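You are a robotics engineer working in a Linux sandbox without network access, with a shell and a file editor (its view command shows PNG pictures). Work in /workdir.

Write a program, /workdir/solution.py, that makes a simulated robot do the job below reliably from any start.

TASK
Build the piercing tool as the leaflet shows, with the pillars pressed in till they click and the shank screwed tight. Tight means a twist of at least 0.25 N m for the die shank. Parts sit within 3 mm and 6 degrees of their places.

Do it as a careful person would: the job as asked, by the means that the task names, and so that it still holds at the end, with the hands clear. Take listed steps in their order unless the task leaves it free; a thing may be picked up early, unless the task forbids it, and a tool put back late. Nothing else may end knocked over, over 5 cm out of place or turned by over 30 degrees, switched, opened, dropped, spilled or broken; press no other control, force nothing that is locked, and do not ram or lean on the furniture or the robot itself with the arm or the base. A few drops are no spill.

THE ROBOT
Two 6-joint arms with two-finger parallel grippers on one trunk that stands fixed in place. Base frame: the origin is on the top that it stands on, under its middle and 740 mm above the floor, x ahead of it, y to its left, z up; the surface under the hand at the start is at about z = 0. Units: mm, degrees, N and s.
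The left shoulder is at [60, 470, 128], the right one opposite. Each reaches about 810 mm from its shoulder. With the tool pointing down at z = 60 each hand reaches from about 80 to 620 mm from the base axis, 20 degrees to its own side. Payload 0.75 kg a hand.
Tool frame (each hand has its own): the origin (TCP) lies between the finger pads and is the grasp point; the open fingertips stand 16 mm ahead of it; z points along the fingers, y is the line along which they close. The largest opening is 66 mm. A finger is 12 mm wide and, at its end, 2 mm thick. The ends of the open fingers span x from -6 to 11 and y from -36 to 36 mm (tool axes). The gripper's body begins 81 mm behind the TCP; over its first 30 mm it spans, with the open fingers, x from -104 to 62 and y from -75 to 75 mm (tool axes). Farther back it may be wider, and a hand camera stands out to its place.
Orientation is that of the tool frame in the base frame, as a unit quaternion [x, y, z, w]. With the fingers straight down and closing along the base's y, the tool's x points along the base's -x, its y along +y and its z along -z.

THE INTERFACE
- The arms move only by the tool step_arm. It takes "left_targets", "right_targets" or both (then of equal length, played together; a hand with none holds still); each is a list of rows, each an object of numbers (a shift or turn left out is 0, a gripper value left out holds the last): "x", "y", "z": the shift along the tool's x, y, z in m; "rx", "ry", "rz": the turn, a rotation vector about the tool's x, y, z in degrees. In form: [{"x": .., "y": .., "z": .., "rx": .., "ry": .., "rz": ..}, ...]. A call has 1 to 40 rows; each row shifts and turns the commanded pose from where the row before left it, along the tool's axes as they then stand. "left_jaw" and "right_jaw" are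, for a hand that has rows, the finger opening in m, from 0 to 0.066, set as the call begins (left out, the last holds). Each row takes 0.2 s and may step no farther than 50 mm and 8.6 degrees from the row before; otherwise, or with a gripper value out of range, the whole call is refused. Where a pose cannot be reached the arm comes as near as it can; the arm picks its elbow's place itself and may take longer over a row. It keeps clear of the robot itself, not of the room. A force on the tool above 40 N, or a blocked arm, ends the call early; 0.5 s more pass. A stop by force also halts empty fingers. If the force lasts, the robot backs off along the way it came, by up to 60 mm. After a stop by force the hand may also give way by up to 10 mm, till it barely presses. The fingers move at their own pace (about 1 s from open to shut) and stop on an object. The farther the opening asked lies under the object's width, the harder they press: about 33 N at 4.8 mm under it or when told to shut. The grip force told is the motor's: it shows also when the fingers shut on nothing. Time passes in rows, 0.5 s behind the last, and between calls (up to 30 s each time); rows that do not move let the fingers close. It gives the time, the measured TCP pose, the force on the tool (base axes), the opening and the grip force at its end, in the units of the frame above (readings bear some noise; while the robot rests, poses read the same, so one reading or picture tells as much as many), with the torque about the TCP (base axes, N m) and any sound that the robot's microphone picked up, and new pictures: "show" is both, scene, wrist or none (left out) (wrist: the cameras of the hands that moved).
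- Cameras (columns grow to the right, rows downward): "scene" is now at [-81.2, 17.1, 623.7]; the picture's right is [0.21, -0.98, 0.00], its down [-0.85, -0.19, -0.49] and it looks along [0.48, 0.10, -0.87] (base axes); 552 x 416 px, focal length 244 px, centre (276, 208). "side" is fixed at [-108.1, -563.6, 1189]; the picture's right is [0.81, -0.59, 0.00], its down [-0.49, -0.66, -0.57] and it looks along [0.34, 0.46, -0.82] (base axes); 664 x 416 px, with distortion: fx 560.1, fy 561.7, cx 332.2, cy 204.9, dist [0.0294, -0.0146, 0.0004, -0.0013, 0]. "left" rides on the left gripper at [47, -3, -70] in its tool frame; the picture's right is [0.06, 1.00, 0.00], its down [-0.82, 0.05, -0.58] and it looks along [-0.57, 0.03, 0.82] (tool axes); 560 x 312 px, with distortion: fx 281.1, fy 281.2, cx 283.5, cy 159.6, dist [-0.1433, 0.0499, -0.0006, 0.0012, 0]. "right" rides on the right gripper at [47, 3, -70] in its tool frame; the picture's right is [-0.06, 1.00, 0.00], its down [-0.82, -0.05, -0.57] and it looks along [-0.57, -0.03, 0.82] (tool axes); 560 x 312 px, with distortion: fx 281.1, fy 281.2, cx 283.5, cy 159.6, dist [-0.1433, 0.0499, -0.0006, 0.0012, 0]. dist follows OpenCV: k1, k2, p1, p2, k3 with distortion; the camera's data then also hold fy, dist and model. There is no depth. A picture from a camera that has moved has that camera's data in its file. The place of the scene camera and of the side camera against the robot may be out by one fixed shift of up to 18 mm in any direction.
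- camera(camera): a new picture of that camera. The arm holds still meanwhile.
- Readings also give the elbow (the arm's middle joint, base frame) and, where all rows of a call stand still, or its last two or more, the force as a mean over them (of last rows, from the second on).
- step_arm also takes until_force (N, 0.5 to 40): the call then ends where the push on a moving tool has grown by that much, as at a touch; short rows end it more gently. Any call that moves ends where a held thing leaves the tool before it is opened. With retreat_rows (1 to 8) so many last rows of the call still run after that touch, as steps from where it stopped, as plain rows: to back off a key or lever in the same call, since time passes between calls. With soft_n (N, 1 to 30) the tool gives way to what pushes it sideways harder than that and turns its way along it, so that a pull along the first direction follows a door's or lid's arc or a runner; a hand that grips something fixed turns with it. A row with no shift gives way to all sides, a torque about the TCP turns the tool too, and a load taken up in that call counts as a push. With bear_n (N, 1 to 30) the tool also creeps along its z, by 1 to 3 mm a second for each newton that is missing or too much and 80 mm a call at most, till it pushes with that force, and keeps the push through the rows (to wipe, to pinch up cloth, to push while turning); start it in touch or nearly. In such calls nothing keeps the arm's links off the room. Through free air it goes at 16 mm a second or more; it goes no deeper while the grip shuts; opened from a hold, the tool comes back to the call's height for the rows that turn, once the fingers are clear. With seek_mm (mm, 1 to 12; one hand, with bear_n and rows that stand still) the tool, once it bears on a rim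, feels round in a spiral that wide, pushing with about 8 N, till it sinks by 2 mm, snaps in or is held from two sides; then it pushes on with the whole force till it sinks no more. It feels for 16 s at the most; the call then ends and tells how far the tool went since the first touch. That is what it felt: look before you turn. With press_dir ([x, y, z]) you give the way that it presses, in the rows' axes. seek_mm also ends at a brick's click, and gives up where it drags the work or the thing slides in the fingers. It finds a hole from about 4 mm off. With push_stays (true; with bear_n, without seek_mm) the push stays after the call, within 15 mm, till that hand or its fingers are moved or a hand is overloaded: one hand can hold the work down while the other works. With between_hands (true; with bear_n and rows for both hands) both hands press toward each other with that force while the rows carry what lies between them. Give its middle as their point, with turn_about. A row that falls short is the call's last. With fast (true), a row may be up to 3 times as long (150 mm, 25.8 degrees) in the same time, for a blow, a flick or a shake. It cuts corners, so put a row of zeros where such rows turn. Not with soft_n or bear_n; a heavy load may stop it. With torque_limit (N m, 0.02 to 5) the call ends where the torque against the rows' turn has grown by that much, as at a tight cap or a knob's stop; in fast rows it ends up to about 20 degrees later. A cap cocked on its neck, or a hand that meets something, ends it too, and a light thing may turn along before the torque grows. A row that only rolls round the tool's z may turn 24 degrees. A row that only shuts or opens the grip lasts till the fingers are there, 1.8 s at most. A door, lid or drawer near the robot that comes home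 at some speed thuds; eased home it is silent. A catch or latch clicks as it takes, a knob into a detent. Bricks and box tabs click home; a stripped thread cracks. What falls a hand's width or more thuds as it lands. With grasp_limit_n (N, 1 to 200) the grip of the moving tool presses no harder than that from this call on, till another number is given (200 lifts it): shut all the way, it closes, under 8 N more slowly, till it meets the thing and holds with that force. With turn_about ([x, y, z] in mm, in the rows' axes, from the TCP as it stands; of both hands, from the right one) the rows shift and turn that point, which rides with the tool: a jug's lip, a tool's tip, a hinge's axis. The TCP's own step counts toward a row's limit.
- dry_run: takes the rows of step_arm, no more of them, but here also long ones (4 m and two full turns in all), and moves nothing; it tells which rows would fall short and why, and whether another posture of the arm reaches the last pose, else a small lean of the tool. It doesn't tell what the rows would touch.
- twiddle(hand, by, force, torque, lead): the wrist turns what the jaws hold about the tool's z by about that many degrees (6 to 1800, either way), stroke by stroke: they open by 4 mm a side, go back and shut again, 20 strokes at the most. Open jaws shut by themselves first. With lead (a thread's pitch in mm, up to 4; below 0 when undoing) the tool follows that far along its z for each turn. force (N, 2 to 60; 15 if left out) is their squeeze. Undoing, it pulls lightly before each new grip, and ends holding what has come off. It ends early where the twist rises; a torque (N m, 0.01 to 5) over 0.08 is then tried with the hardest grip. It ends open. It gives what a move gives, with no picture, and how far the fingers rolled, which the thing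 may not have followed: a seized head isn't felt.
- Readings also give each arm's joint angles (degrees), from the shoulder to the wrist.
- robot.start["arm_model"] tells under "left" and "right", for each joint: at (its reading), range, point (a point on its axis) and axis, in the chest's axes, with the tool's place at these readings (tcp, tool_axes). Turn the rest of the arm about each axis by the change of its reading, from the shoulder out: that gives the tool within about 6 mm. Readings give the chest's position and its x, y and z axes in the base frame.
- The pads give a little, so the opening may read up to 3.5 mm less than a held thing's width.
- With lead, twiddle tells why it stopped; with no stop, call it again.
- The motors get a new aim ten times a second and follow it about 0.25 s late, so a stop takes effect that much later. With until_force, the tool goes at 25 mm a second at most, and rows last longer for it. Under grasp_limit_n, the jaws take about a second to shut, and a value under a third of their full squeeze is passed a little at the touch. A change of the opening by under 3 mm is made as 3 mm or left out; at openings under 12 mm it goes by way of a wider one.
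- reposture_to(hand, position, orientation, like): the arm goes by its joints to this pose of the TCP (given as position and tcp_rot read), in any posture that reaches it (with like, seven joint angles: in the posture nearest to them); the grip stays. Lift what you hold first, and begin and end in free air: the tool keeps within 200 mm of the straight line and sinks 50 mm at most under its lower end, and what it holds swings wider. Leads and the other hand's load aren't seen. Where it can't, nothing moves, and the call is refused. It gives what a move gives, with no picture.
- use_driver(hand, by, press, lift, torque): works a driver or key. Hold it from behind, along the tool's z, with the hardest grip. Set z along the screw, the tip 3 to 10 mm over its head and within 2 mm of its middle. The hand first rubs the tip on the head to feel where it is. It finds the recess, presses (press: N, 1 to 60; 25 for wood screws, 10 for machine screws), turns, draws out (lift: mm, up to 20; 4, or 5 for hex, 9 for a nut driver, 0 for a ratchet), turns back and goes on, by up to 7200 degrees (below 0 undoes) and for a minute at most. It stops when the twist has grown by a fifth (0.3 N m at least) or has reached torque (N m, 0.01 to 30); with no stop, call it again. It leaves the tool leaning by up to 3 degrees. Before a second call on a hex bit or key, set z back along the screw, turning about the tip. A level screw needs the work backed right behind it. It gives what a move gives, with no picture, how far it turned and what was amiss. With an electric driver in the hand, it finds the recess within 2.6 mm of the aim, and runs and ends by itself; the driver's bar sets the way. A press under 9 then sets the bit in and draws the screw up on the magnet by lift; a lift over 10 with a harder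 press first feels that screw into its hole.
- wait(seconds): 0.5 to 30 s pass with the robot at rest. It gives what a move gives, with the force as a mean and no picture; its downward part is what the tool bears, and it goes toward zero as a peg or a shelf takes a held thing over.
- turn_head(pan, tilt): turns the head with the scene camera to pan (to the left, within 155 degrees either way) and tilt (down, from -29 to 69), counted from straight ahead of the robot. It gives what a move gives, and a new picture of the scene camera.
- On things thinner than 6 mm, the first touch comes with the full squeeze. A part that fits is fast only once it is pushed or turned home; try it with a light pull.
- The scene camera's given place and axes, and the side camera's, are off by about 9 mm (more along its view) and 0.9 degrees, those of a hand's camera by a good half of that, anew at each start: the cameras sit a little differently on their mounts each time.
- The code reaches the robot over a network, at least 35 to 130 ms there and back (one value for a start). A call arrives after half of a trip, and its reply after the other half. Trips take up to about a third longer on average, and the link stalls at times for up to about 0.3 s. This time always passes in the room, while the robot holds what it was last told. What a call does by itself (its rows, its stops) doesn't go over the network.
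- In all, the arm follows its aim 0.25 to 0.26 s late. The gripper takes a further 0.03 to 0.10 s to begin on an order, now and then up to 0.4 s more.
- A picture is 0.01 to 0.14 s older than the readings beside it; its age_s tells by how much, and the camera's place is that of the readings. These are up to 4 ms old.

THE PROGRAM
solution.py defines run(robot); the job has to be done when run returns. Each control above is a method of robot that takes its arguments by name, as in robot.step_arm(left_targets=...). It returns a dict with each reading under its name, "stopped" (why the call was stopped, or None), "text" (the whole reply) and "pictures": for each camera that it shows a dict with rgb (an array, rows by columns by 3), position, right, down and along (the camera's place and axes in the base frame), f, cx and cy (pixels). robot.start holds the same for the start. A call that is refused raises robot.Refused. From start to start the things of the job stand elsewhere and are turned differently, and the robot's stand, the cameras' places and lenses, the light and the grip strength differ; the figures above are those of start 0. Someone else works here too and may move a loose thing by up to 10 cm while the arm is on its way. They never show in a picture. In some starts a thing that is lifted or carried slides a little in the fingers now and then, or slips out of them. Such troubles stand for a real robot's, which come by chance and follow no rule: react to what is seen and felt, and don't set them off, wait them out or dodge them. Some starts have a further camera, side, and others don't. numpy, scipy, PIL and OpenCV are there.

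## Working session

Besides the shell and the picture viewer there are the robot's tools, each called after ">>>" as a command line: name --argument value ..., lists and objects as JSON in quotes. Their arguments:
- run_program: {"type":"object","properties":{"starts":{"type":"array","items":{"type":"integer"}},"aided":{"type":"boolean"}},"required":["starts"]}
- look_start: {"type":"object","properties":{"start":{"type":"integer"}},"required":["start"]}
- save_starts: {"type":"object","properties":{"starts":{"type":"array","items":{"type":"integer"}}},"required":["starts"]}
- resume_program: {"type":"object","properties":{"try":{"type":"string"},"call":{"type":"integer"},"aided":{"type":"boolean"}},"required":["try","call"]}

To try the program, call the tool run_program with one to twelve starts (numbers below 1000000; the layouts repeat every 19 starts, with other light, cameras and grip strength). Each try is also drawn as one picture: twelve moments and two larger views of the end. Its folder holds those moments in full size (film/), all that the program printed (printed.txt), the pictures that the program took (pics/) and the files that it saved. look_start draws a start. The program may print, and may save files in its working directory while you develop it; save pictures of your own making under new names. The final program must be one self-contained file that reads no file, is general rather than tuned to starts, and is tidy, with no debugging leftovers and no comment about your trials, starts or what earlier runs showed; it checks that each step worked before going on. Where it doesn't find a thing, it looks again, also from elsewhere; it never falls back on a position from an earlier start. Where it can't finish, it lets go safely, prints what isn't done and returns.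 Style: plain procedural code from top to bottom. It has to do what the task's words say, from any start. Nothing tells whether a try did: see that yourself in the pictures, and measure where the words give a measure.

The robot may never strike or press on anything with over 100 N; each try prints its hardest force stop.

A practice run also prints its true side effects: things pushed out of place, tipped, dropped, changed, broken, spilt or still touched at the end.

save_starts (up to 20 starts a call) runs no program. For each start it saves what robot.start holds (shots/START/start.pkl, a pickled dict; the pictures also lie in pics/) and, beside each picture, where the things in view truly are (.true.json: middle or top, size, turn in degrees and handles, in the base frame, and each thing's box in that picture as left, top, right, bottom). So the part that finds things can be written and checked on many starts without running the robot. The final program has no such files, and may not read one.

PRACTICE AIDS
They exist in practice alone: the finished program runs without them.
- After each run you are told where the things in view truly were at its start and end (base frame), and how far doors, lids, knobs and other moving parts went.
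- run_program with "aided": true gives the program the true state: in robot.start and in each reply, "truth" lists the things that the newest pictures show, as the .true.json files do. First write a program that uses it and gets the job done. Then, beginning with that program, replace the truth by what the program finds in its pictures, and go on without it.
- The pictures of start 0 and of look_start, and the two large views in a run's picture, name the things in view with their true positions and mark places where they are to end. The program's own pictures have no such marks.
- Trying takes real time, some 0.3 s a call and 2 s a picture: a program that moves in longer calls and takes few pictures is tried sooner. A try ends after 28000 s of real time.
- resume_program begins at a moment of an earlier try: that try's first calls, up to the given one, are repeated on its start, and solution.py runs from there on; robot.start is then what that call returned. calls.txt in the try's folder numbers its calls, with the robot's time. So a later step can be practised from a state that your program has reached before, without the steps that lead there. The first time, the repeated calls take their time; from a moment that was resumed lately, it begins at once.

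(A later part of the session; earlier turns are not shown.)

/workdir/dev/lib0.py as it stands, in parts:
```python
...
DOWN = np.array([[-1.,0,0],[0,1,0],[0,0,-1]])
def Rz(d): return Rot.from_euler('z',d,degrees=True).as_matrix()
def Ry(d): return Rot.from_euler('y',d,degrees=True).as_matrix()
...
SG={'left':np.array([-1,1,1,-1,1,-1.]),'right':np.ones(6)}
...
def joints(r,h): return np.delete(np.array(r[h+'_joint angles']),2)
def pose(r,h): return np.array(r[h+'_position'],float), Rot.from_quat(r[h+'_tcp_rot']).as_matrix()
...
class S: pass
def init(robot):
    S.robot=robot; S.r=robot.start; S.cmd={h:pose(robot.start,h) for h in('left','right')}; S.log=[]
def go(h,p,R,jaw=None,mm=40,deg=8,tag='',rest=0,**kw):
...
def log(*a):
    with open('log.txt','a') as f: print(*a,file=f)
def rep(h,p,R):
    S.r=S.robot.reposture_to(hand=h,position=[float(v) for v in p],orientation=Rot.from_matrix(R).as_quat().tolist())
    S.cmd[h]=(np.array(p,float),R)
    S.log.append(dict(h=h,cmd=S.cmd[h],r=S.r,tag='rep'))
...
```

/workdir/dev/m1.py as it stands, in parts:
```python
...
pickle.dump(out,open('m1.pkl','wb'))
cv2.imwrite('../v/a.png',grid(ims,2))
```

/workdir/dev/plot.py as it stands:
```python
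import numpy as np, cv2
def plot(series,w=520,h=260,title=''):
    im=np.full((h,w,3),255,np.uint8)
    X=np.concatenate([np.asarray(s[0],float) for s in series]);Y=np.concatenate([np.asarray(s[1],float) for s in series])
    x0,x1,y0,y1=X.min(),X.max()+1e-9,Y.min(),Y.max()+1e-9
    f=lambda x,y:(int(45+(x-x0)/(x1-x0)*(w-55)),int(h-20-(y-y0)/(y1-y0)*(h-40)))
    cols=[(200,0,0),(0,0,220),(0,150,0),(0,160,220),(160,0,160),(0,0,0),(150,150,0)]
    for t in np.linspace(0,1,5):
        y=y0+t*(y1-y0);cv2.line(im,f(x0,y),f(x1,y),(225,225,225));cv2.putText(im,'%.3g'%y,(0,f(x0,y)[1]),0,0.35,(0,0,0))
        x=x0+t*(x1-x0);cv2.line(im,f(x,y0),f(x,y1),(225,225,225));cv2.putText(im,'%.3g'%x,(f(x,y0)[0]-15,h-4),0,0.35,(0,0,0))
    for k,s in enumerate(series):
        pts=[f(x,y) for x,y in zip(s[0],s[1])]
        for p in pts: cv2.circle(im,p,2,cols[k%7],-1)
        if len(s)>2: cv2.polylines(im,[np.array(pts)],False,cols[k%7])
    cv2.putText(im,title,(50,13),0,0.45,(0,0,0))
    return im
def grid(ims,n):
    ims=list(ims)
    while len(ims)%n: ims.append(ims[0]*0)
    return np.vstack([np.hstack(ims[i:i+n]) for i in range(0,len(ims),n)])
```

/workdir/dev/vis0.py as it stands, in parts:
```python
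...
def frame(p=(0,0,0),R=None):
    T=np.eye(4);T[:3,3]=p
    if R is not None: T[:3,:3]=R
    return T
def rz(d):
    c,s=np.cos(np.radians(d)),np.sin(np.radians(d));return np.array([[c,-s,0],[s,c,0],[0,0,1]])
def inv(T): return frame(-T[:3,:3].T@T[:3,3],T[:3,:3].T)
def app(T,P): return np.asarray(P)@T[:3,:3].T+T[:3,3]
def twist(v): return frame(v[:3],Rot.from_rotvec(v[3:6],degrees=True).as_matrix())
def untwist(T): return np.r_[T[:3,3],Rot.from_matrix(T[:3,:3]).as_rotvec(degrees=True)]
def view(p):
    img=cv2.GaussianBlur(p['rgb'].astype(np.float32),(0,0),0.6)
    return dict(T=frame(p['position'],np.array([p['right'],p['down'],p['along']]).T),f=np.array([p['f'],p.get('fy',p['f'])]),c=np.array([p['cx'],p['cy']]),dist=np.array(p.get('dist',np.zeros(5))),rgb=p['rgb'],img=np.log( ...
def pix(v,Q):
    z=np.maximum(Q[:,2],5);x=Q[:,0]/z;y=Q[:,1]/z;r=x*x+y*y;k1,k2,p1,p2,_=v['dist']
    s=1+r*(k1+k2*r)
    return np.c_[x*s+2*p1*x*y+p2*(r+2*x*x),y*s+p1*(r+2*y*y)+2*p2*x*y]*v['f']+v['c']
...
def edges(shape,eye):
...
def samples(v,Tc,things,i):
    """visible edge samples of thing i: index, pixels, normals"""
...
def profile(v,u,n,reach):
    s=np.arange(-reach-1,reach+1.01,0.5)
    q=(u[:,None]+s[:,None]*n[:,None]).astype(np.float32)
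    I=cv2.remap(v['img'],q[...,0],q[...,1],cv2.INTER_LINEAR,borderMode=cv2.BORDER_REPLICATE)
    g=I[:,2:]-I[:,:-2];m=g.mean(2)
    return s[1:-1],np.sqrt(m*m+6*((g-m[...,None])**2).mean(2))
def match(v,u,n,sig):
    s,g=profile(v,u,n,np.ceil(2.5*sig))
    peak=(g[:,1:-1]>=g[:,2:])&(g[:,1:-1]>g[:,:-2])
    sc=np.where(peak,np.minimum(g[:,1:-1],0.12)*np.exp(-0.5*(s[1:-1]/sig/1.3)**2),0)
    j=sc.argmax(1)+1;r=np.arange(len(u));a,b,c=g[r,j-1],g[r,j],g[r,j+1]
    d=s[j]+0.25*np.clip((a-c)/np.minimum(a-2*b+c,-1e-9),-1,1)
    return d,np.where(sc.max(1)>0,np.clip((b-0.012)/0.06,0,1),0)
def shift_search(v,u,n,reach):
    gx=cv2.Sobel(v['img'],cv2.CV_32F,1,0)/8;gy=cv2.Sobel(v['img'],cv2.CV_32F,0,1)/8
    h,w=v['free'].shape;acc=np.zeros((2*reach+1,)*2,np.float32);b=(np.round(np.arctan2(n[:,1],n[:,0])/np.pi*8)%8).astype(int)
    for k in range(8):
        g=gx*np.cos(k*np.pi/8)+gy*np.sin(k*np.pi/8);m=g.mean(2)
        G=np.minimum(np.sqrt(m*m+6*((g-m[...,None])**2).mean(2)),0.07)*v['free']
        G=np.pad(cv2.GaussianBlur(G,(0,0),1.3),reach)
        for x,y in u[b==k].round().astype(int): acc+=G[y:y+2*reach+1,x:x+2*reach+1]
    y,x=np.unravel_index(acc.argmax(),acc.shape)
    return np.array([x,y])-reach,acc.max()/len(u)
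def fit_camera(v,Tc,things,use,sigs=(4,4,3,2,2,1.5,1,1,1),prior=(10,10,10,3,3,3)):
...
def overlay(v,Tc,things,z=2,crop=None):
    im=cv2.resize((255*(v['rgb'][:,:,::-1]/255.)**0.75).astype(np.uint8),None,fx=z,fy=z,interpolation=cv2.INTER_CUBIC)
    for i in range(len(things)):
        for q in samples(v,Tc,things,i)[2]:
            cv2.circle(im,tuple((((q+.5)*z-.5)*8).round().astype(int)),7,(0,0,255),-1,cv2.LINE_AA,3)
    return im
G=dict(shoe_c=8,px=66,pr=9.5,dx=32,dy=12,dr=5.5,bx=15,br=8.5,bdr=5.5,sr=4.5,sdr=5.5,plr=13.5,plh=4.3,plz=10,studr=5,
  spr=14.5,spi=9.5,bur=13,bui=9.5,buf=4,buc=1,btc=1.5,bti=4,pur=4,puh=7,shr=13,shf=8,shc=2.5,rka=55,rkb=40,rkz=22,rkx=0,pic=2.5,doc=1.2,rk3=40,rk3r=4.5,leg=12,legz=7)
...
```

View /workdir/v/a.png

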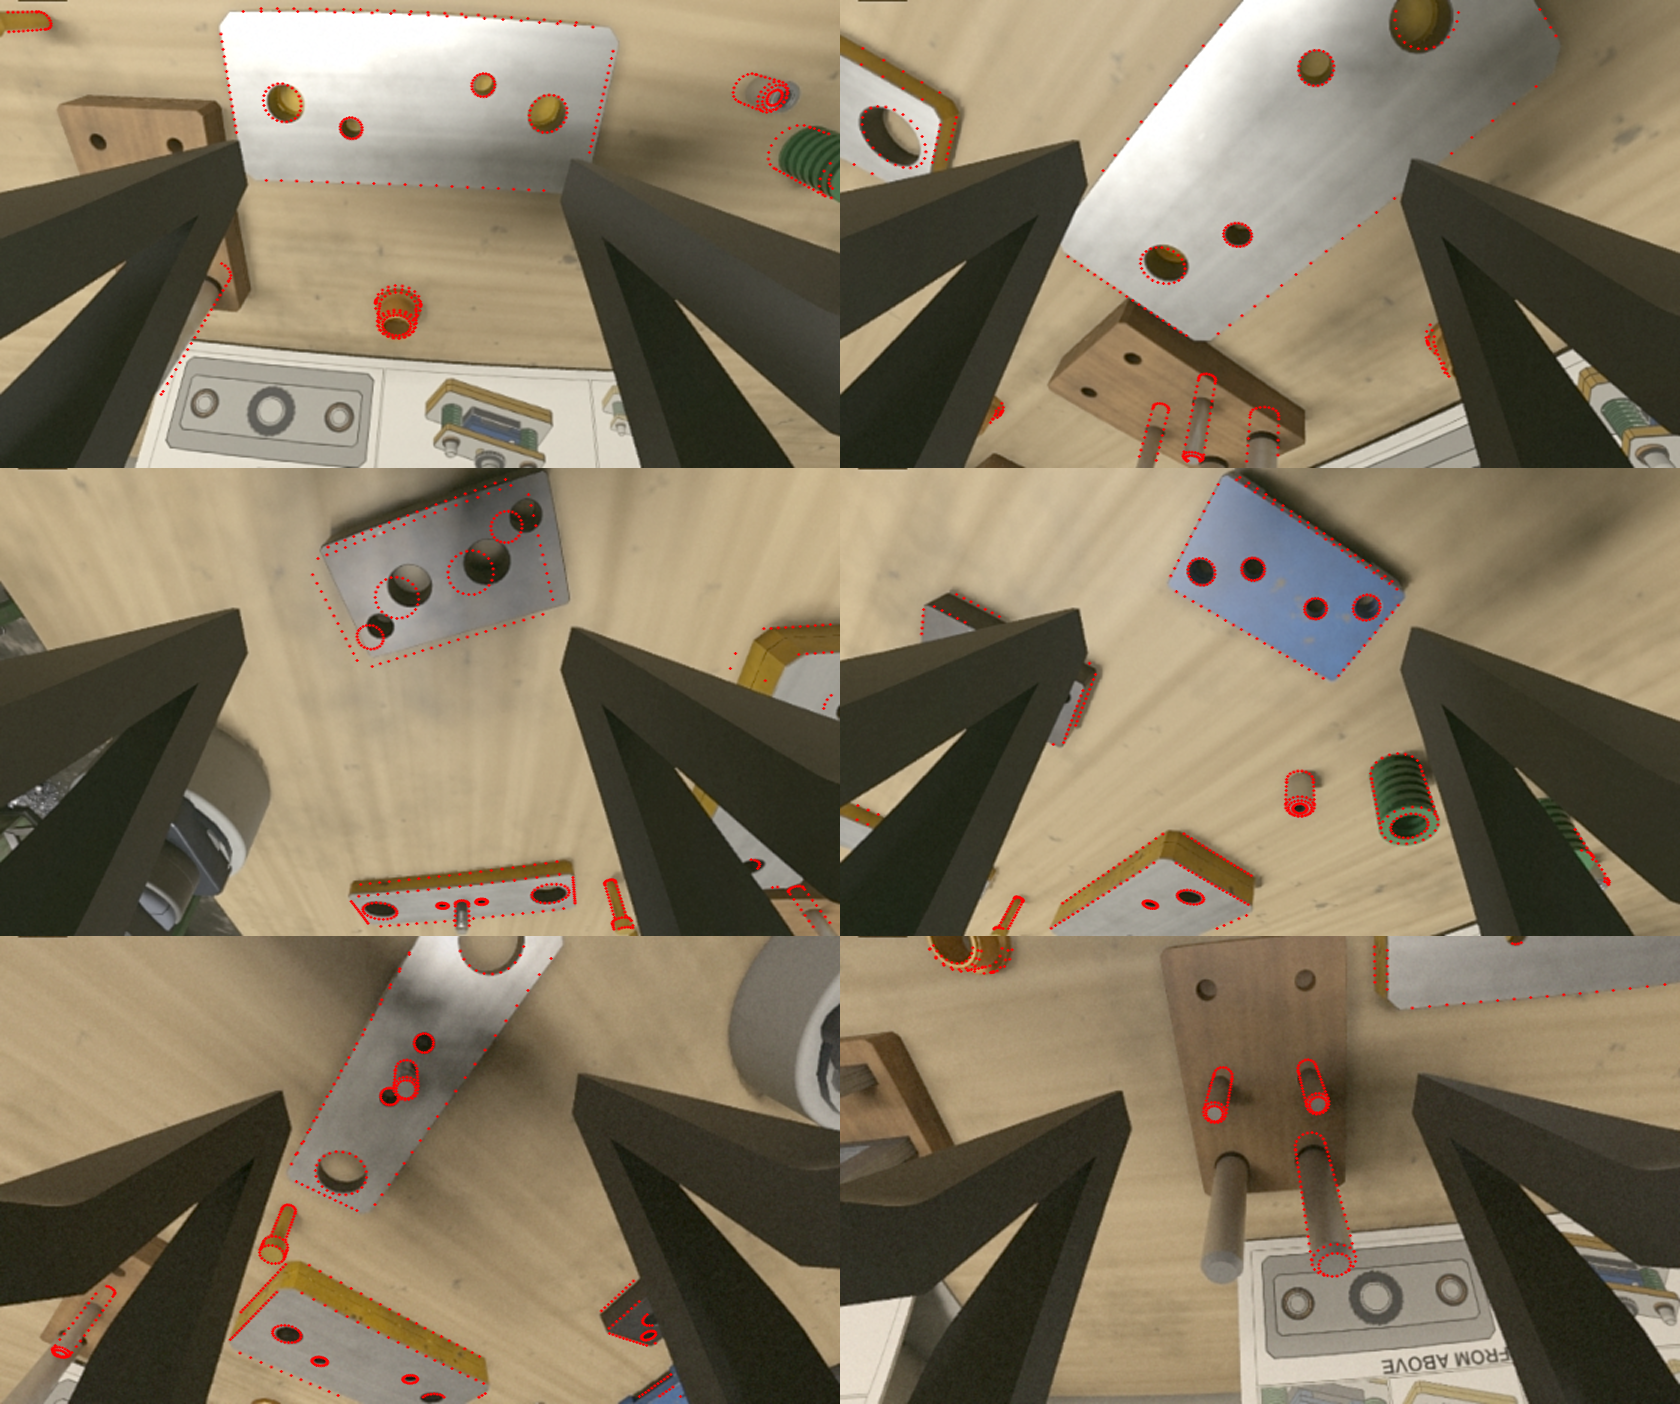

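```bash
cd /workdir/dev; cat >> vis0.py <<'EOF'
G.update(rka=38,rkb=68,rkz=26,rky=0,rkx=0,rk3=48,rk3r=4.5,rkdr=5.5,rkpr=9.5,fk=0,k1=0,cx=0,cy=0,fy=0,bush=23,brz=17,dow=50,pil=100,puz=38,shz=42,butz=22,butr=8,pilr=9,dowr=5,stz=34,stc=1,phr=6.5,bfr=16,sprz=40)
def shapes(g):
    g=type('G',(),g);pm=(1,-1)
    return {
 'rack':[('box',g.rkb,g.rka,0,g.rkz,4,g.rkx)]+[('hole',x,k*23,r,g.rkz) for k in pm for x,r in((0,g.rkdr),(48,g.rkpr),(-g.rk3,g.rk3r))],
 'die shoe':[('box',92,42,0,24,g.shoe_c,0)]+[('hole',k*g.px,0,g.pr,24) for k in pm]+[('hole',k*g.dx,k*g.dy,g.dr,24) for k in pm],
 'die block':[('box',42,25,0,16,3,0)]+[('hole',k*g.bx,0,g.br,16) for k in pm]+[('hole',k*g.dx,k*g.dy,g.bdr,16) for k in pm],
 'stripper bridge':[('box',42,25,g.legz,g.brz,3,0)]+[('hole',k*g.bx,0,g.sr,g.brz) for k in pm]+[('hole',k*g.dx,k*g.dy,g.sdr,g.brz) for k in pm],
 'punch plate':[('box',83,25,0,g.plz,5,0),('cyl',0,0,g.studr,g.plz,g.stz,g.stc)]+[('hole',k*g.px,0,g.plr,g.plz) for k in pm]+[('hole',k*g.bx,0,g.plh,g.plz) for k in pm],
 'die spring':[('cyl',0,0,g.spr,0,g.sprz,0),('hole',0,0,g.spi,g.sprz)],
 'pillar bush':[('cyl',0,0,g.bfr,0,g.buf,0),('cyl',0,0,g.bur,g.buf,g.bush,g.buc),('hole',0,0,g.bui,g.bush)],
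 'die button':[('cyl',0,0,g.butr,0,g.butz,g.btc),('hole',0,0,g.bti,g.butz)],
 'piercing punch':[('cyl',0,0,g.pur,0,g.puz-g.puh,0),('cyl',0,0,g.phr,g.puz-g.puh,g.puz,0)],
 'die shank':[('cyl',0,0,22.5,0,g.shf,0),('cyl',0,0,g.shr,g.shf,g.shz,g.shc)],
 'dowel pin':[('cyl',0,0,g.dowr,0,g.dow,g.doc)],
 'guide pillar':[('cyl',0,0,g.pilr,0,g.pil,g.pic)]}
def truth_things(truth,g):
    SH=shapes(g)
    th=[(SH[t['name']],frame([*t['centre'][:2],t['foot_top_z'][0]],rz(t['yaw']))) for t in truth];names=[t['name'] for t in truth]
    d=[t for t in truth if t['name']=='dowel pin']
    T=frame([*np.mean([t['centre'][:2] for t in d],0),0],rz(d[0]['yaw']+90))
    th.append((SH['rack'],T));names.append('rack')
    th.append((SH['guide pillar'],T@frame([48,-23,6])));names.append('guide pillar')
    return th,names
EOF
cat > m2.py <<'EOF'
from lib0 import *
from plot import *
from vis0 import *
import scipy.sparse as sp, scipy.sparse.linalg as spl
O=pickle.load(open('m1.pkl','rb'))
things,names=truth_things(O[0]['r']['truth'],G)
# median tool-frame error as the first guess
for h in ('left','right'):
    o=[x for x in O if x['h']==h and x['q']>0.6]
    def err(x):
        Tt=frame(*pose(x['r'],h));E=x['Tc']@inv(x['v']['T'])@Tt
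        return np.r_[E[:3,3]-Tt[:3,3],Rot.from_matrix(E[:3,:3]@Tt[:3,:3].T).as_rotvec(degrees=True)]
    m=np.median([err(x) for x in o],0)
    for x in O:
        if x['h']!=h: continue
        Tt=frame(*pose(x['r'],h));E=frame(Tt[:3,3]+m[:3],twist(m)[:3,:3]@Tt[:3,:3]);T1=E@inv(Tt)@x['v']['T'];v=x['v']
        c=[fit_camera(v,x['Tc'],things,range(len(things)),sigs=(1.5,1,1)),fit_camera(v,T1,things,range(len(things)),sigs=(8,6,4,3,2,1.5,1,1),prior=(4,4,4,1.5,1.5,1.5))]
        x['Tc'],x['q'],_=max(c,key=lambda a:a[1])
O=[x for x in O if x['q']>0.5]
keys=[k for k in G if k not in('shoe_c','rky','leg')]
poses=[T for s,T in things];T0=[T.copy() for T in poses]
def setv(v,g):
    if 'f0' not in v: v['f0']=v['f'].copy();v['c0']=v['c'].copy();v['d0']=v['dist'].copy()
    v['f']=v['f0']+g['fk']+np.array([0,g['fy']]);v['c']=v['c0']+[g['cx'],g['cy']];v['dist']=v['d0']+[g['k1']/100,0,0,0,0]
for it,sig in enumerate((3,2.5,2,2,1.5,1.5,1,1,1,1)):
    SH=shapes(G);things=[(SH[n],T) for n,T in zip(names,poses)]
    dS=[shapes({**G,k:G[k]+0.01}) for k in keys]
    N=len(keys)+3*len(poses)+6*len(O);H=np.zeros((N,N));b=np.zeros(N);res=[]
    for oi,x in enumerate(O):
        v,Tc=x['v'],x['Tc'];setv(v,G);M=inv(Tc)
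        for i,nm in enumerate(names):
            k,E,u,n=samples(v,Tc,things,i)
            if len(k)<3: continue
            d,w=match(v,u,n,sig);T=poses[i];Q=app(M@T,E[:,:3]);eye=app(inv(T),Tc[:3,3])
            f=lambda Q,vv=v:((pix(vv,Q)-u)*n).sum(1)/1e-2
            cols=[];idx=[]
            for a,key in enumerate(keys):
                if key in('fk','k1','cx','cy','fy'):
                    vv=dict(v);setv(vv,{**G,key:G[key]+0.01});cols.append(f(Q,vv));idx.append(a)
                elif dS[a][nm]!=SH[nm]:
                    E2=edges(dS[a][nm],eye)
                    if len(E2)==len(edges(SH[nm],eye)): cols.append(f(app(M@T,E2[k,:3])));idx.append(a)
            for a,j in enumerate((0,1,5)): cols.append(f(app(M@T@twist(np.eye(6)[j]*1e-2),E[:,:3])));idx.append(len(keys)+3*i+a)
            for j in range(6): cols.append(f(app(inv(twist(np.eye(6)[j]*1e-2)),Q)));idx.append(len(keys)+3*len(poses)+6*oi+j)
            J=np.array(cols).T;W=w/(1+(d/(0.6*sig))**2)**2*(Q[:,2]<330)
            H[np.ix_(idx,idx)]+=J.T@(W[:,None]*J);b[idx]+=J.T@(W*d);res+=list(d[w>.5])
    H+=np.eye(N)*0.3
    for i in range(len(poses)):
        e=untwist(inv(poses[i])@T0[i])[[0,1,5]];s=len(keys)+3*i;H[s:s+3,s:s+3]+=np.eye(3)*1;b[s:s+3]+=e*1
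    dx=np.linalg.solve(H,b)*1.3
    for a,k in enumerate(keys): G[k]+=dx[a]
    for i in range(len(poses)): s=len(keys)+3*i;poses[i]=poses[i]@twist([dx[s],dx[s+1],0,0,0,dx[s+2]])
    for oi,x in enumerate(O): s=len(keys)+3*len(poses)+6*oi;x['Tc']=x['Tc']@twist(dx[s:s+6])
    print(it,np.median(np.abs(res)))
print({k:round(float(G[k]),2) for k in keys})
for n,T,U in zip(names,poses,T0): print(n,untwist(inv(U)@T)[[0,1,5]],end='; ')
pickle.dump((O,G,poses,names),open('m2.pkl','wb'))
cv2.imwrite('../v/a.png',grid([overlay(x['v'],x['Tc'],things,1.5) for x in O if x['i'] in(3,13,26,74,89,92)],2))
EOF
time python3 m2.py
```

```text
0 0.5547115914523602
1 0.434226930141449
2 0.4168153926730156
3 0.38325589895248413
4 0.35020048171281815
5 0.3426962196826935
6 0.33201171457767487
7 0.3260340467095375
8 0.3227386027574539
9 0.3193620815873146
{'px': 64.13, 'pr': 8.91, 'dx': 32.18, 'dy': 12.04, 'dr': 4.97, 'bx': 15.07, 'br': 8.32, 'bdr': 5.37, 'sr': 4.35, 'sdr': 5.08, 'plr': 12.86, 'plh': 4.11, 'plz': 11.19, 'studr': 4.77, 'spr': 15.03, 'spi': 9.29, 'bur': 12.13, 'bui': 9.24, 'buf': 3.87, 'buc': 1.25, 'btc': 1.28, 'bti': 4.0, 'pur': 3.48, 'puh': 7.59, 'shr': 12.96, 'shf': 7.77, 'shc': 1.94, 'rka': 41.95, 'rkb': 67.96, 'rkz': 21.56, 'rkx': -0.49, 'pic': 2.69, 'doc': -0.01, 'rk3': 48.28, 'rk3r': 4.51, 'legz': 8.79, 'rkdr': 5.99, 'rkpr': 7.81, 'fk': 2.02, 'k1': 0.07, 'cx': -0.16, 'cy': 3.69, 'fy': -1.47, 'bush': 22.18, 'brz': 16.25, 'dow': 48.34, 'pil': 100.68, 'puz': 37.67, 'shz': 41.74, 'butz': 21.68, 'butr': 7.81, 'pilr': 8.83, 'dowr': 4.89, 'stz': 33.72, 'stc': 0.86, 'phr': 6.19, 'bfr': 15.71, 'sprz': 39.77}
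die shoe [-0.39  0.17  0.09]; die block [ 0.36 -0.1  -0.26]; stripper bridge [ 0.52 -1.35  0.52]; punch plate [-0.76 -0.54  0.09]; dowel pin [ 0.35  0.26 -0.  ]; die button [-0.64 -0.33  0.  ]; die spring [ 0.27 -0.5  -0.  ]; pillar bush [-0.4  -0.24 -0.  ]; piercing punch [-0.43 -0.51  0.  ]; dowel pin [0.5  0.23 0.  ]; die button [-0.38  0.26 -0.  ]; die spring [-0.43  1.01  0.  ]; pillar bush [ 0.08  0.82 -0.  ]; piercing punch [ 0.53  0.36 -0.  ]; die shank [-0.83 -0.53 -0.  ]; guide pillar [ 0.5   0.43 -0.  ]; rack [ 0.34 -0.36 -0.09]; guide pillar [ 0.31 -0.63  0.  ]; 
real	0m42.967s
user	0m42.425s
sys	0m0.568s
```

View /workdir/v/a.png

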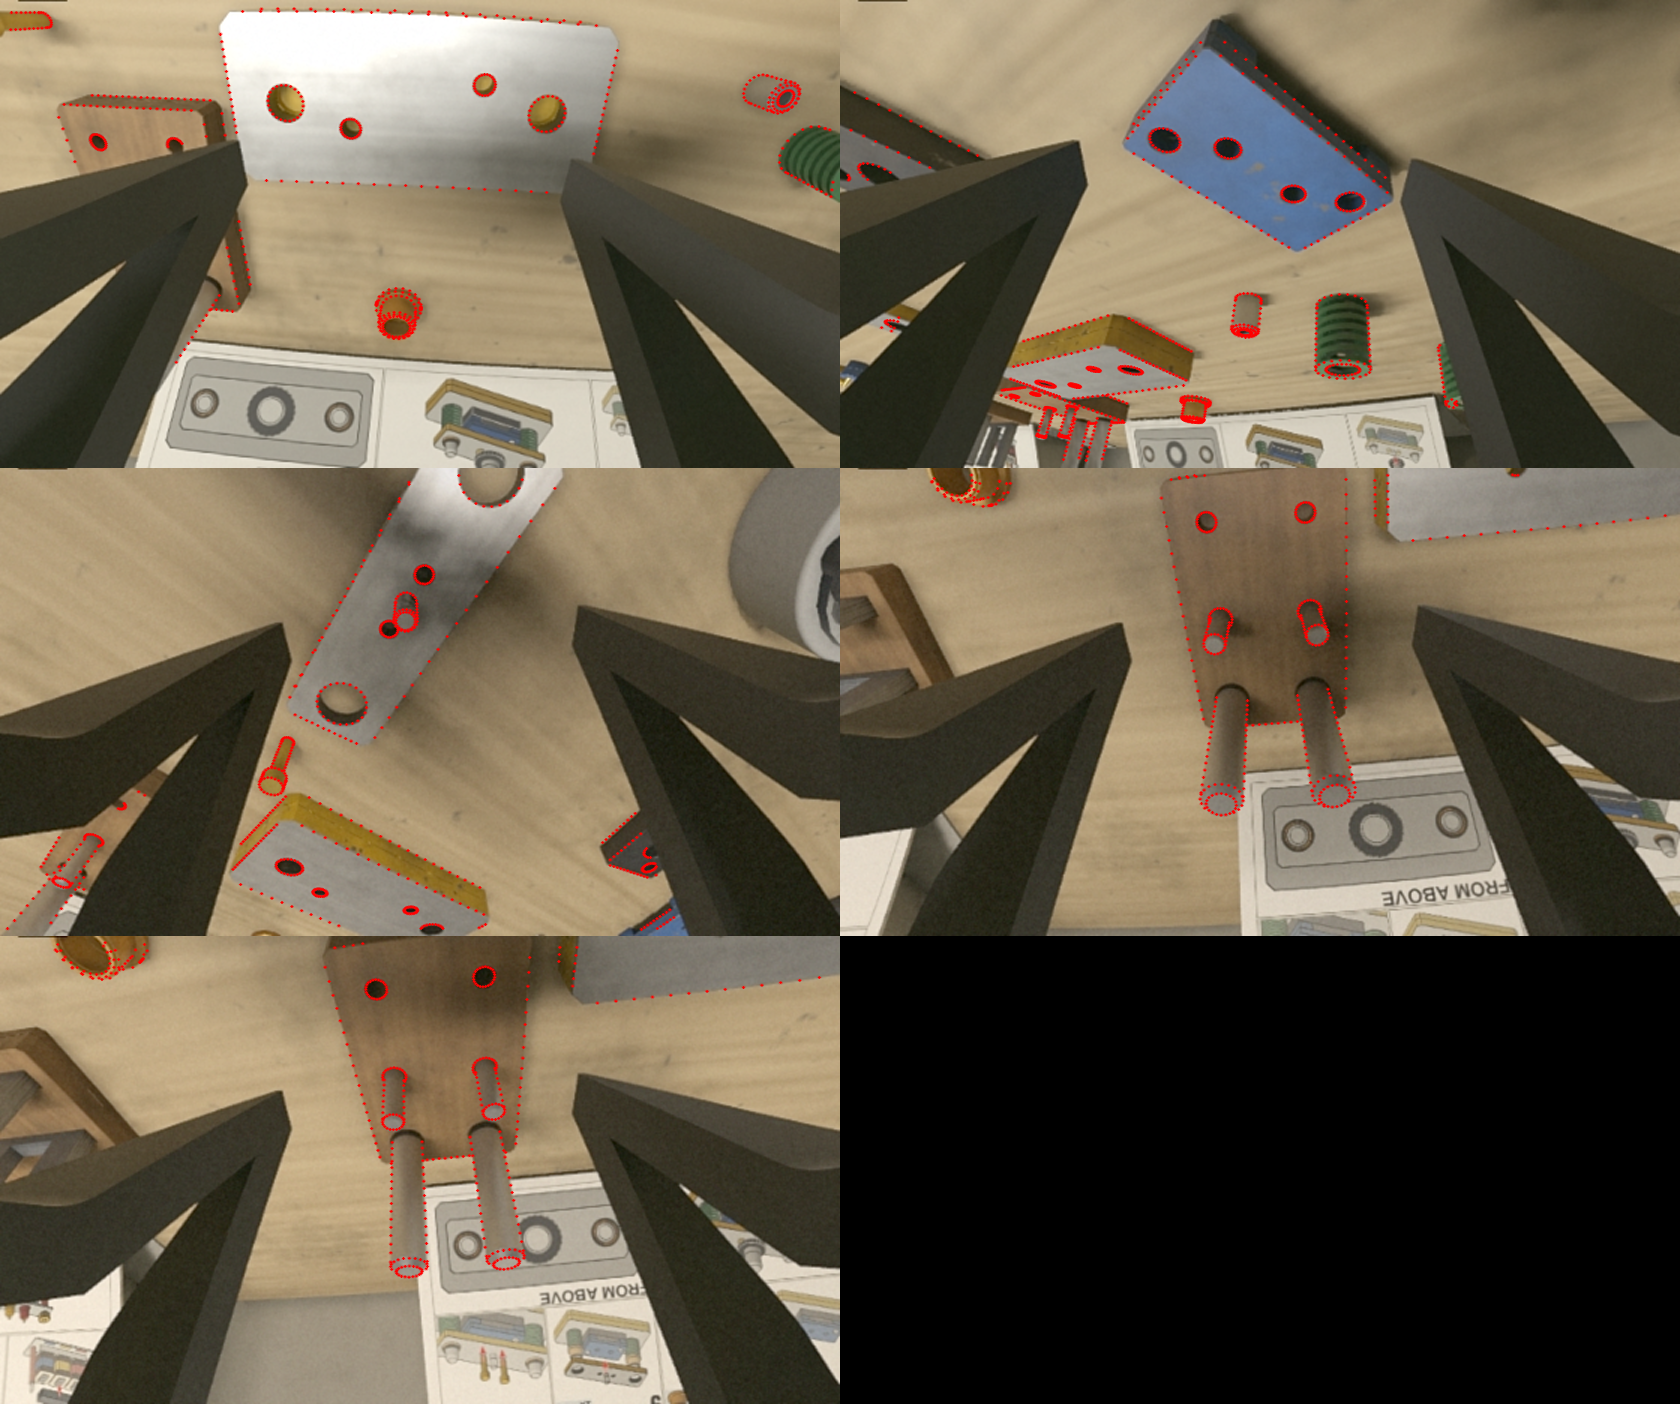

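```bash
cd /workdir/dev; python3 - <<'EOF'
s=open('vis0.py').read()
s=s.replace("img=np.log(img+20)","img=img+12")
s=s.replace("""    g=I[:,2:]-I[:,:-2];m=g.mean(2)
    return s[1:-1],np.sqrt(m*m+6*((g-m[...,None])**2).mean(2))""","""    mid=len(s)//2;g=(I[:,2:]-I[:,:-2])/I[:,mid-4:mid+5].mean(1)[:,None];m=g.mean(2)
    return s[1:-1],np.sqrt(m*m+6*((g-m[...,None])**2).mean(2))""")
s=s.replace("gx=cv2.Sobel(v['img'],cv2.CV_32F,1,0)/8;gy=cv2.Sobel(v['img'],cv2.CV_32F,0,1)/8","A=np.log(v['img']);gx=cv2.Sobel(A,cv2.CV_32F,1,0)/8;gy=cv2.Sobel(A,cv2.CV_32F,0,1)/8")
s+="""
G.update(px=64,pr=9.2,dr=5.2,plz=12,spr=15,bur=12.5,rka=42,rkz=22,doc=1.5,legz=8,pur=3.6,puh=8,plr=13,rkpr=9.6)
"""
open('vis0.py','w').write(s)
s=open('m2.py').read()
s=s.replace("things,names=truth","for x in O: x['v']['img']=cv2.GaussianBlur(x['v']['rgb'].astype(np.float32),(0,0),0.6)+12\nthings,names=truth",1)
s=s.replace("(3,2.5,2,2,1.5,1.5,1,1,1,1)","(2,2,1.5,1.5,1,1,1,1,1,1,1,1,1,1)")
open('m2.py','w').write(s)
EOF
python3 m2.py | tail -3; cat > m3.py <<'EOF'
from lib0 import *
from vis0 import *
O,G,poses,names=pickle.load(open('m2.pkl','rb'))
from scipy.optimize import least_squares
for h in ('left','right'):
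    o=[x for x in O if x['h']==h]
    for x in o[::2]:
        Tt=frame(*pose(x['r'],h));E=x['Tc']@inv(x['v']['T'])@Tt
        print(x['i'],'q %.2f'%x['q'],joints(x['r'],h).round(0),'dp',(E[:3,3]-Tt[:3,3]).round(1),'dr',Rot.from_matrix(E[:3,:3]@Tt[:3,:3].T).as_rotvec(degrees=True).round(1))
EOF
python3 m3.py
```

```text
13 0.27368609607219696
{'px': 64.25, 'pr': 9.35, 'dx': 32.18, 'dy': 12.04, 'dr': 5.37, 'bx': 15.09, 'br': 8.51, 'bdr': 5.59, 'sr': 4.61, 'sdr': 5.31, 'plr': 13.14, 'plh': 4.45, 'plz': 11.83, 'studr': 4.91, 'spr': 15.26, 'spi': 9.52, 'bur': 12.25, 'bui': 9.42, 'buf': 4.34, 'buc': 1.18, 'btc': 1.3, 'bti': 4.27, 'pur': 3.76, 'puh': 7.79, 'shr': 12.94, 'shf': 7.99, 'shc': 2.0, 'rka': 41.97, 'rkb': 67.94, 'rkz': 21.86, 'rkx': -0.39, 'pic': 2.86, 'doc': 1.18, 'rk3': 48.29, 'rk3r': 4.75, 'legz': 7.95, 'rkdr': 6.11, 'rkpr': 9.9, 'fk': 1.3, 'k1': 0.14, 'cx': -0.45, 'cy': 0.87, 'fy': -0.49, 'bush': 22.76, 'brz': 16.19, 'dow': 50.01, 'pil': 100.08, 'puz': 37.91, 'shz': 41.53, 'butz': 21.74, 'butr': 7.86, 'pilr': 8.9, 'dowr': 4.97, 'stz': 34.08, 'stc': 1.03, 'phr': 6.3, 'bfr': 15.87, 'sprz': 39.66}
die shoe [-0.4   0.08  0.17]; die block [ 0.39 -0.38 -0.28]; stripper bridge [ 0.29 -1.49  0.34]; punch plate [-0.99 -0.71  0.11]; dowel pin [ 0.32  0.28 -0.  ]; die button [-0.13 -0.3   0.  ]; die spring [ 0.38 -0.52 -0.  ]; pillar bush [-0.38 -0.24 -0.  ]; piercing punch [-0.37 -0.62 -0.  ]; dowel pin [0.38 0.22 0.  ]; die button [-0.52  0.24 -0.  ]; die spring [-0.36  0.84  0.  ]; pillar bush [-0.3   0.93  0.  ]; piercing punch [0.56 0.58 0.  ]; die shank [-1.11 -0.12 -0.  ]; guide pillar [ 0.36  0.41 -0.  ]; rack [ 0.32 -0.35  0.  ]; guide pillar [ 0.34 -0.43  0.  ]; 3 q 0.82 [ 60.  45.  33.   0. 103.  59.] dp [ 3.5  5.1 -5.5] dr [-2.5  2.5  1.2]
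5 q 0.87 [ 58.  42.  51.  -0.  89. -42.] dp [ 0.5 -7.4 -5.8] dr [-2.8  2.8  2.1]
8 q 0.85 [ 63.  25.  90. -10.  49.  29.] dp [ 8.2  0.  -5.1] dr [-2.6  2.6  3.1]
12 q 0.89 [ 75.   2. 110.  -0.  69.  25.] dp [ 0.2 -2.1 -6.1] dr [-1.8  2.8  3.2]
14 q 0.54 [ 75.   8. 109.   0.  64. 115.] dp [-4.4  2.3 -4.1] dr [-1.3  3.1  4.2]
16 q 0.79 [68. 14. 98.  9. 82. 36.] dp [-0.6  0.4 -5.5] dr [-2.2  2.5  3. ]
20 q 0.89 [ 54. -17. 120.   0.  78.  54.] dp [-0.4  3.2 -6.5] dr [-3.1  2.3  2.5]
23 q 0.82 [ 54. -10. 130.   0.  61.  94.] dp [-4.4  5.5 -7.3] dr [-2.4  1.9  3.5]
25 q 0.75 [ 47.  -1. 117.   5.  80.  16.] dp [ 0.5 -0.9 -8. ] dr [-3.   1.8  3.3]
28 q 0.92 [ 87.  39.  65. -16.  65.  53.] dp [ 6.2  0.2 -5.8] dr [-1.4  3.3  2.5]
32 q 0.74 [ 31.  -4. 131.  16.  38. -40.] dp [ 7.7 -1.3  0.1] dr [-3.   1.2  4.4]
38 q 0.68 [22. 28. 82.  0. 71. 22.] dp [  7.6   3.8 -10.1] dr [-3.2  2.4  3.9]
44 q 0.80 [-13. -32. 152.  23.  56. -85.] dp [13.7 -5.7 -2.5] dr [-3.5 -1.3  3.7]
48 q 0.87 [ 40. -30. 105.   0. 107.  40.] dp [ 0.1  5.  -6.7] dr [-3.9  1.5  0.8]
50 q 0.90 [ 38.  19.  51.   0. 111.  39.] dp [ 3.5  4.8 -5.2] dr [-3.3  1.4  0.8]
52 q 0.86 [ 41. -33. 126.   0.  88.  41.] dp [ 0.5  3.  -7.7] dr [-4.   1.7  1.7]
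54 q 0.90 [38. 15. 77.  0. 90. 38.] dp [ 3.3  3.8 -6.5] dr [-3.6  1.5  2. ]
66 q 0.86 [ 60.  45.  33.   0. 104.  59.] dp [-2.1 -0.9  2.2] dr [ 1.9  1.8 -1.1]
68 q 0.84 [ 58.  41.  50.  -0.  91. -42.] dp [-3.9  4.6  2.6] dr [ 1.7  1.5 -1.7]
70 q 0.85 [ 65.  19.  94. -10.  52.  30.] dp [-1.5  0.9  3. ] dr [ 1.8  2.  -2.4]
74 q 0.89 [ 74.   2. 109.   0.  71.  25.] dp [-4.9  3.6  2.9] dr [ 1.2  1.9 -2.4]
76 q 0.88 [ 77.   6. 104.   0.  71. 117.] dp [-6.8 -1.   2.5] dr [ 1.5  2.  -2.3]
78 q 0.86 [ 89. -11. 130. -19.  51.  60.] dp [-6.3 -0.3  2. ] dr [ 1.   2.2 -2.5]
82 q 0.83 [ 68.   5. 120. -18.  42.  50.] dp [-2.5 -0.   2.3] dr [ 1.7  1.7 -2.7]
86 q 0.84 [ 53.  -5. 132. -12.  37.  32.] dp [-0.8  0.1  2.8] dr [ 2.1  1.3 -2.8]
90 q 0.79 [40. 20. 76. -0. 85. -9.] dp [-0.   3.   2.7] dr [ 2.3  1.1 -1.8]
92 q 0.82 [ 54.  10.  97. -18.  64.  61.] dp [-2.7 -0.5  1.9] dr [ 2.3  1.6 -2.2]
96 q 0.79 [ 27.   6.  71.   0. 105.  27.] dp [-1.   1.4  6.4] dr [ 2.1  0.3 -1.1]
98 q 0.87 [ 51. -25. 120.   0.  85.  52.] dp [-3.7  0.4  3.4] dr [ 2.5  1.5 -1.6]
100 q 0.80 [47. 31. 52.  0. 99. 47.] dp [-0.6 -0.5  2.9] dr [ 2.4  1.5 -1.3]
```

```bash
cd /workdir/dev; cat > m3.py <<'EOF'
from lib0 import *
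from vis0 import *
O,G,poses,names=pickle.load(open('m2.pkl','rb'))
def chain(h,q):
    q=np.array(q)*SG[h];A=[];P=[]
    R=Rz(q[0]);A+=[R[:,2],R[:,1]];P+=[SH[h],SH[h]];R=R@Ry(q[1]);p=SH[h]+R@[59.55,0,300]
    A+=[R[:,1]];P+=[p];R=R@Ry(q[2]);p=p+R@[0,0,300];A+=[R[:,2]];R=R@Rz(q[3]);A+=[R[:,1]];R=R@Ry(q[4]);A+=[R[:,2]];P+=[p]*3
    return np.array(A),np.array(P)
def feats(x,h):
    Tt=frame(*pose(x['r'],h));p,R=Tt[:3,3],Tt[:3,:3];A,P=chain(h,joints(x['r'],h));k=np.pi/180
    J=np.c_[np.cross(A,p-P)*k,A].T
    F={}
    F['joint']=J
    F['base_t']=np.eye(6)[:,:3]
    F['base_r']=np.c_[np.cross(np.eye(3),p-SH[h])*k,np.eye(3)].T
    F['tool_t']=np.r_[R,R*0];F['tool_r']=np.r_[R*0,R]
    F['world_r']=np.eye(6)[:,3:]
    g=np.array([0,0,-1.]);tau=lambda j,ms:sum(m*np.cross(c-P[j],g)@A[j] for m,c in ms)/1000
    hand=(0.8,P[4]+R[:,2]*90);fore=(0.9,(P[2]+P[4])/2);up=(0.8,(P[1]+P[2])/2+(P[2]-P[1])*.2)
    F['flex']=np.c_[J[:,1]*tau(1,[hand,fore,up]),J[:,2]*tau(2,[hand,fore]),J[:,4]*tau(4,[hand])*5]
    F['link']=np.r_[np.c_[(P[2]-P[1])/300,A[3]],np.zeros((3,2))]
    F['gain']=J*np.radians(joints(x['r'],h)*SG[h]-np.array([-50*SG[h][0]*(1 if h=='left' else -1)*-1,10,90,0,80,0]))
    E=x['Tc']@inv(x['v']['T'])@Tt
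    y=np.r_[E[:3,3]-p,Rot.from_matrix(E[:3,:3]@R.T).as_rotvec(degrees=True)]
    return F,y
if __name__=='__main__':
  for h in ('left','right'):
    o=[x for x in O if x['h']==h and x['q']>0.78];D=[feats(x,h) for x in o];w=np.tile([1,1,1,4,4,4.],len(o))
    for use in (['joint','tool_t'],['base_t','world_r','tool_t'],['joint','tool_t','tool_r'],['joint','tool_t','tool_r','base_t'],['joint','tool_t','tool_r','base_t','base_r'],['joint','tool_t','tool_r','base_t','flex'],['joint','tool_t','tool_r','base_t','base_r','flex','link'],['joint','tool_t','tool_r','base_t','base_r','flex','link','gain']):
        X=np.vstack([np.hstack([F[u] for u in use]) for F,y in D]);Y=np.concatenate([y for F,y in D])
        c=np.linalg.solve((X.T*w*w)@X+np.eye(X.shape[1])*0.03,(X.T*w*w)@Y);r=(Y-X@c).reshape(-1,6)
        print(h,len(o),use,'rms',r.std(0),'\n    ',c.round(1))
EOF
python3 m3.py
```

```text
left 22 ['joint', 'tool_t'] rms [1.55 1.59 1.12 0.29 0.22 0.44] 
     [ 0.9 -0.5  0.5 -3.6 -0.9 -1.  -4.9  7.3  7.2]
left 22 ['base_t', 'world_r', 'tool_t'] rms [2.87 1.2  1.34 0.85 1.07 0.89] 
     [-3.  -1.9  0.8 -2.8  2.   2.4 -4.3  6.   7.4]
left 22 ['joint', 'tool_t', 'tool_r'] rms [1.47 1.57 1.03 0.24 0.25 0.43] 
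     [ 0.9 -0.4  0.4 -3.4 -0.6  0.5 -5.   7.   7.1  0.4 -0.2 -1.5]
left 22 ['joint', 'tool_t', 'tool_r', 'base_t'] rms [0.63 1.05 1.11 0.25 0.22 0.43] 
     [ 1.  -0.2 -0.3 -3.5 -0.3 -0.  -6.7  5.1  6.5  0.3 -0.2 -0.9 -2.4  4.  -2.7]
left 22 ['joint', 'tool_t', 'tool_r', 'base_t', 'base_r'] rms [0.55 0.9  0.68 0.2  0.15 0.43] 
     [ 0.5  0.5 -0.2 -3.4 -0.5 -0.2 -6.   5.3  7.   0.1 -0.1 -0.8 -2.4  3.8 -2.  -0.7 -0.2  0.5]
left 22 ['joint', 'tool_t', 'tool_r', 'base_t', 'flex'] rms [0.61 1.05 1.11 0.25 0.22 0.43] 
     [ 1.  -0.2 -0.1 -3.5 -0.3  0.  -6.7  5.2  6.3  0.3 -0.2 -0.9 -2.4  4.  -2.9 -0.  -0.6 -0.5]
left 22 ['joint', 'tool_t', 'tool_r', 'base_t', 'base_r', 'flex', 'link'] rms [0.5  0.63 0.52 0.18 0.13 0.42] 
     [ 0.4 -0.1 -0.1 -3.4 -0.4 -0.2 -5.8  4.9  8.3  0.1 -0.1 -0.8 -2.1  4.5 -2.2 -0.8 -0.2  0.4  0.4  0.3  0.6  1.1  1.7]
left 22 ['joint', 'tool_t', 'tool_r', 'base_t', 'base_r', 'flex', 'link', 'gain'] rms [0.55 0.67 0.54 0.17 0.13 0.4 ] 
     [ 0.5 -1.   0.  -3.4 -0.2 -0.2 -5.7  4.8  8.4  0.1 -0.2 -0.8 -0.9  3.4 -2.2 -0.7 -0.2  0.5  2.  -0.6  1.   0.5  0.6  0.3 -0.8  0.2 -0.1  0.1  0. ]
right 26 ['joint', 'tool_t'] rms [1.45 1.37 1.51 0.18 0.12 0.08] 
     [-0.4 -0.4  0.2  2.5 -0.4  1.2 -1.8 -2.5 -0.9]
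right 26 ['base_t', 'world_r', 'tool_t'] rms [1.91 0.87 1.22 0.43 0.46 0.56] 
     [-5.4  1.2 -0.4  1.9  1.6 -1.9 -3.  -1.2 -3.2]
right 26 ['joint', 'tool_t', 'tool_r'] rms [1.46 1.34 1.48 0.15 0.15 0.08] 
     [-0.4 -0.4  0.1  2.4 -0.3  1.5 -1.7 -2.5 -0.9 -0.1  0.1 -0.3]
right 26 ['joint', 'tool_t', 'tool_r', 'base_t'] rms [0.51 0.66 0.93 0.13 0.1  0.08] 
     [-0.5  0.3 -0.9  2.4 -0.3  0.7 -2.9 -1.4 -3.2 -0.   0.2  0.3 -4.5 -4.5 -2.6]
right 26 ['joint', 'tool_t', 'tool_r', 'base_t', 'base_r'] rms [0.49 0.68 0.88 0.12 0.1  0.08] 
     [-0.3  0.3 -0.9  2.5 -0.3  0.7 -3.  -1.4 -3.2 -0.   0.3  0.3 -4.4 -4.8 -2.6 -0.  -0.1 -0.3]
right 26 ['joint', 'tool_t', 'tool_r', 'base_t', 'flex'] rms [0.48 0.56 0.86 0.12 0.11 0.08] 
     [-0.5 -0.1  0.4  2.4 -0.2  0.8 -3.  -1.3 -3.   0.   0.2  0.2 -4.4 -4.2 -3.3  0.3 -3.6  0.2]
right 26 ['joint', 'tool_t', 'tool_r', 'base_t', 'base_r', 'flex', 'link'] rms [0.31 0.51 0.57 0.12 0.09 0.08] 
     [-0.3 -0.4 -0.3  2.4 -0.2  0.6 -3.1 -1.3 -1.9 -0.   0.3  0.4 -5.2 -5.7 -2.6  0.  -0.1 -0.3  0.5 -0.7  0.3  0.8  2.6]
right 26 ['joint', 'tool_t', 'tool_r', 'base_t', 'base_r', 'flex', 'link', 'gain'] rms [0.34 0.47 0.53 0.11 0.08 0.07] 
     [-0.3 -0.4 -0.9  2.4 -0.2  0.7 -3.1 -1.3 -2.2  0.   0.3  0.3 -4.8 -5.  -1.3  0.  -0.1 -0.3  0.9  0.3  1.  -0.8  1.4  0.   0.1  0.5  0.3  0.4 -0. ]
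```

```bash
cd /workdir; cat dev/lib0.py > solution.py; cat >> solution.py <<'EOF'
def raw(h,tag,rows,**kw):
    S.r=S.robot.step_arm(**{h+'_targets':rows},**kw); S.log.append(dict(h=h,cmd=S.cmd[h],r=S.r,tag=tag))
    log(tag,'t',S.r['time'],S.r[h+'_position'],joints(S.r,h),'F',S.r[h+'_wrist_force'],S.r[h+'_moment'],S.r['stopped'],[(k,S.r[k]) for k in S.r if k not in S.robot.start and 'allow' not in k])
def run(robot):
    init(robot)
    h='left'
    rep(h,[330,330,220],DOWN)
    go(h,[330,330,220],DOWN,jaw=0,rest=5)
    for c in ([400,120],[300,340]):
        go(h,c+[150],DOWN); go(h,c+[40],DOWN,rest=3)
        for z in (25,15,10,5,0,-5,-10,-20,-30,-40,-50,-60,-40,-20,0,20,40):
            go(h,c+[z],DOWN,mm=5,rest=4,tag='press')
            if S.r['stopped'] or abs(S.r[h+'_wrist_force'][2])>30: break
        rep(h,c+[150],DOWN) if False else go(h,c+[150],DOWN)
    c=[400,120]
    go(h,c+[150],DOWN); go(h,c+[40],DOWN,rest=3)
    raw(h,'until',[dict(z=0.005)]*12,until_force=5)
    raw(h,'rest',[{}]*4)
    raw(h,'up40',[dict(z=-0.02)]*2+[{}]*4)
    raw(h,'down20',[dict(z=0.005)]*4+[{}]*4)
    raw(h,'bear10',[{}]*20,bear_n=10)
    raw(h,'rest',[{}]*4)
    raw(h,'bear25',[{}]*20,bear_n=25)
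    raw(h,'rest',[{}]*4)
    raw(h,'seek',[{}]*4,bear_n=10,seek_mm=3)
    raw(h,'rest',[{}]*4)
    raw(h,'up40',[dict(z=-0.02)]*2+[{}]*4)
    raw(h,'up60',[dict(z=-0.02)]*3+[{}]*4)
    pickle.dump(S.log,open('log.pkl','wb'))
EOF
```

```text
(no output)
```

>>> run_program --starts '[1]'

```text
start 1: the program ran to its end; ended at 78 s after 32 calls; force stops 1, the hardest at 49 N; side effects: none; picture: runs/009_start1/film.png
truly, at the start (base frame, mm): die shoe middle [346.0, 1.0, 12.0], turned -88.0 degrees; die block middle [161.0, 123.0, 8.0], turned -164.0 degrees; stripper bridge middle [225.0, 262.0, 9.0], turned -165.0 degrees; punch plate middle [166.0, -123.0, 17.0], turned 11.0 degrees; dowel pin middle [423.0, -127.0, 31.0], turned -90.0 degrees; die button middle [517.0, 290.0, 11.0], turned -136.0 degrees; die spring middle [353.0, 234.0, 20.0], turned 152.0 degrees; pillar bush middle [492.0, -2.0, 12.0], turned 127.0 degrees; piercing punch middle [278.0, -115.0, 19.0], turned 3.0 degrees; dowel pin middle [423.0, -173.0, 31.0], turned -90.0 degrees; die button middle [322.0, 187.0, 11.0], turned -76.0 degrees; die spring middle [444.0, 284.0, 20.0], turned -63.0 degrees; pillar bush middle [339.0, -286.0, 12.0], turned 162.0 degrees; piercing punch middle [317.0, -199.0, 19.0], turned -150.0 degrees; die shank middle [263.0, 413.0, 21.0], turned -102.0 degrees; guide pillar middle [471.0, -127.0, 56.0], turned -90.0 degrees
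truly, at the end (base frame, mm): die shoe middle [346.0, 1.0, 12.0], turned -88.0 degrees; die block middle [161.0, 123.0, 8.0], turned -164.0 degrees; stripper bridge middle [225.0, 262.0, 9.0], turned -165.0 degrees; punch plate middle [166.0, -123.0, 17.0], turned 11.0 degrees; dowel pin middle [423.0, -127.0, 31.0], turned -90.0 degrees; die button middle [517.0, 290.0, 11.0], turned -136.0 degrees; die spring middle [353.0, 234.0, 20.0], turned 152.0 degrees; pillar bush middle [492.0, -2.0, 12.0], turned 127.0 degrees; piercing punch middle [278.0, -115.0, 19.0], turned 3.0 degrees; dowel pin middle [423.0, -173.0, 31.0], turned -90.0 degrees; die button middle [322.0, 187.0, 11.0], turned -76.0 degrees; die spring middle [444.0, 284.0, 20.0], turned -63.0 degrees; pillar bush middle [339.0, -286.0, 12.0], turned 162.0 degrees; piercing punch middle [317.0, -199.0, 19.0], turned -150.0 degrees; die shank middle [263.0, 413.0, 21.0], turned -102.0 degrees; guide pillar middle [471.0, -127.0, 56.0], turned -90.0 degrees
```

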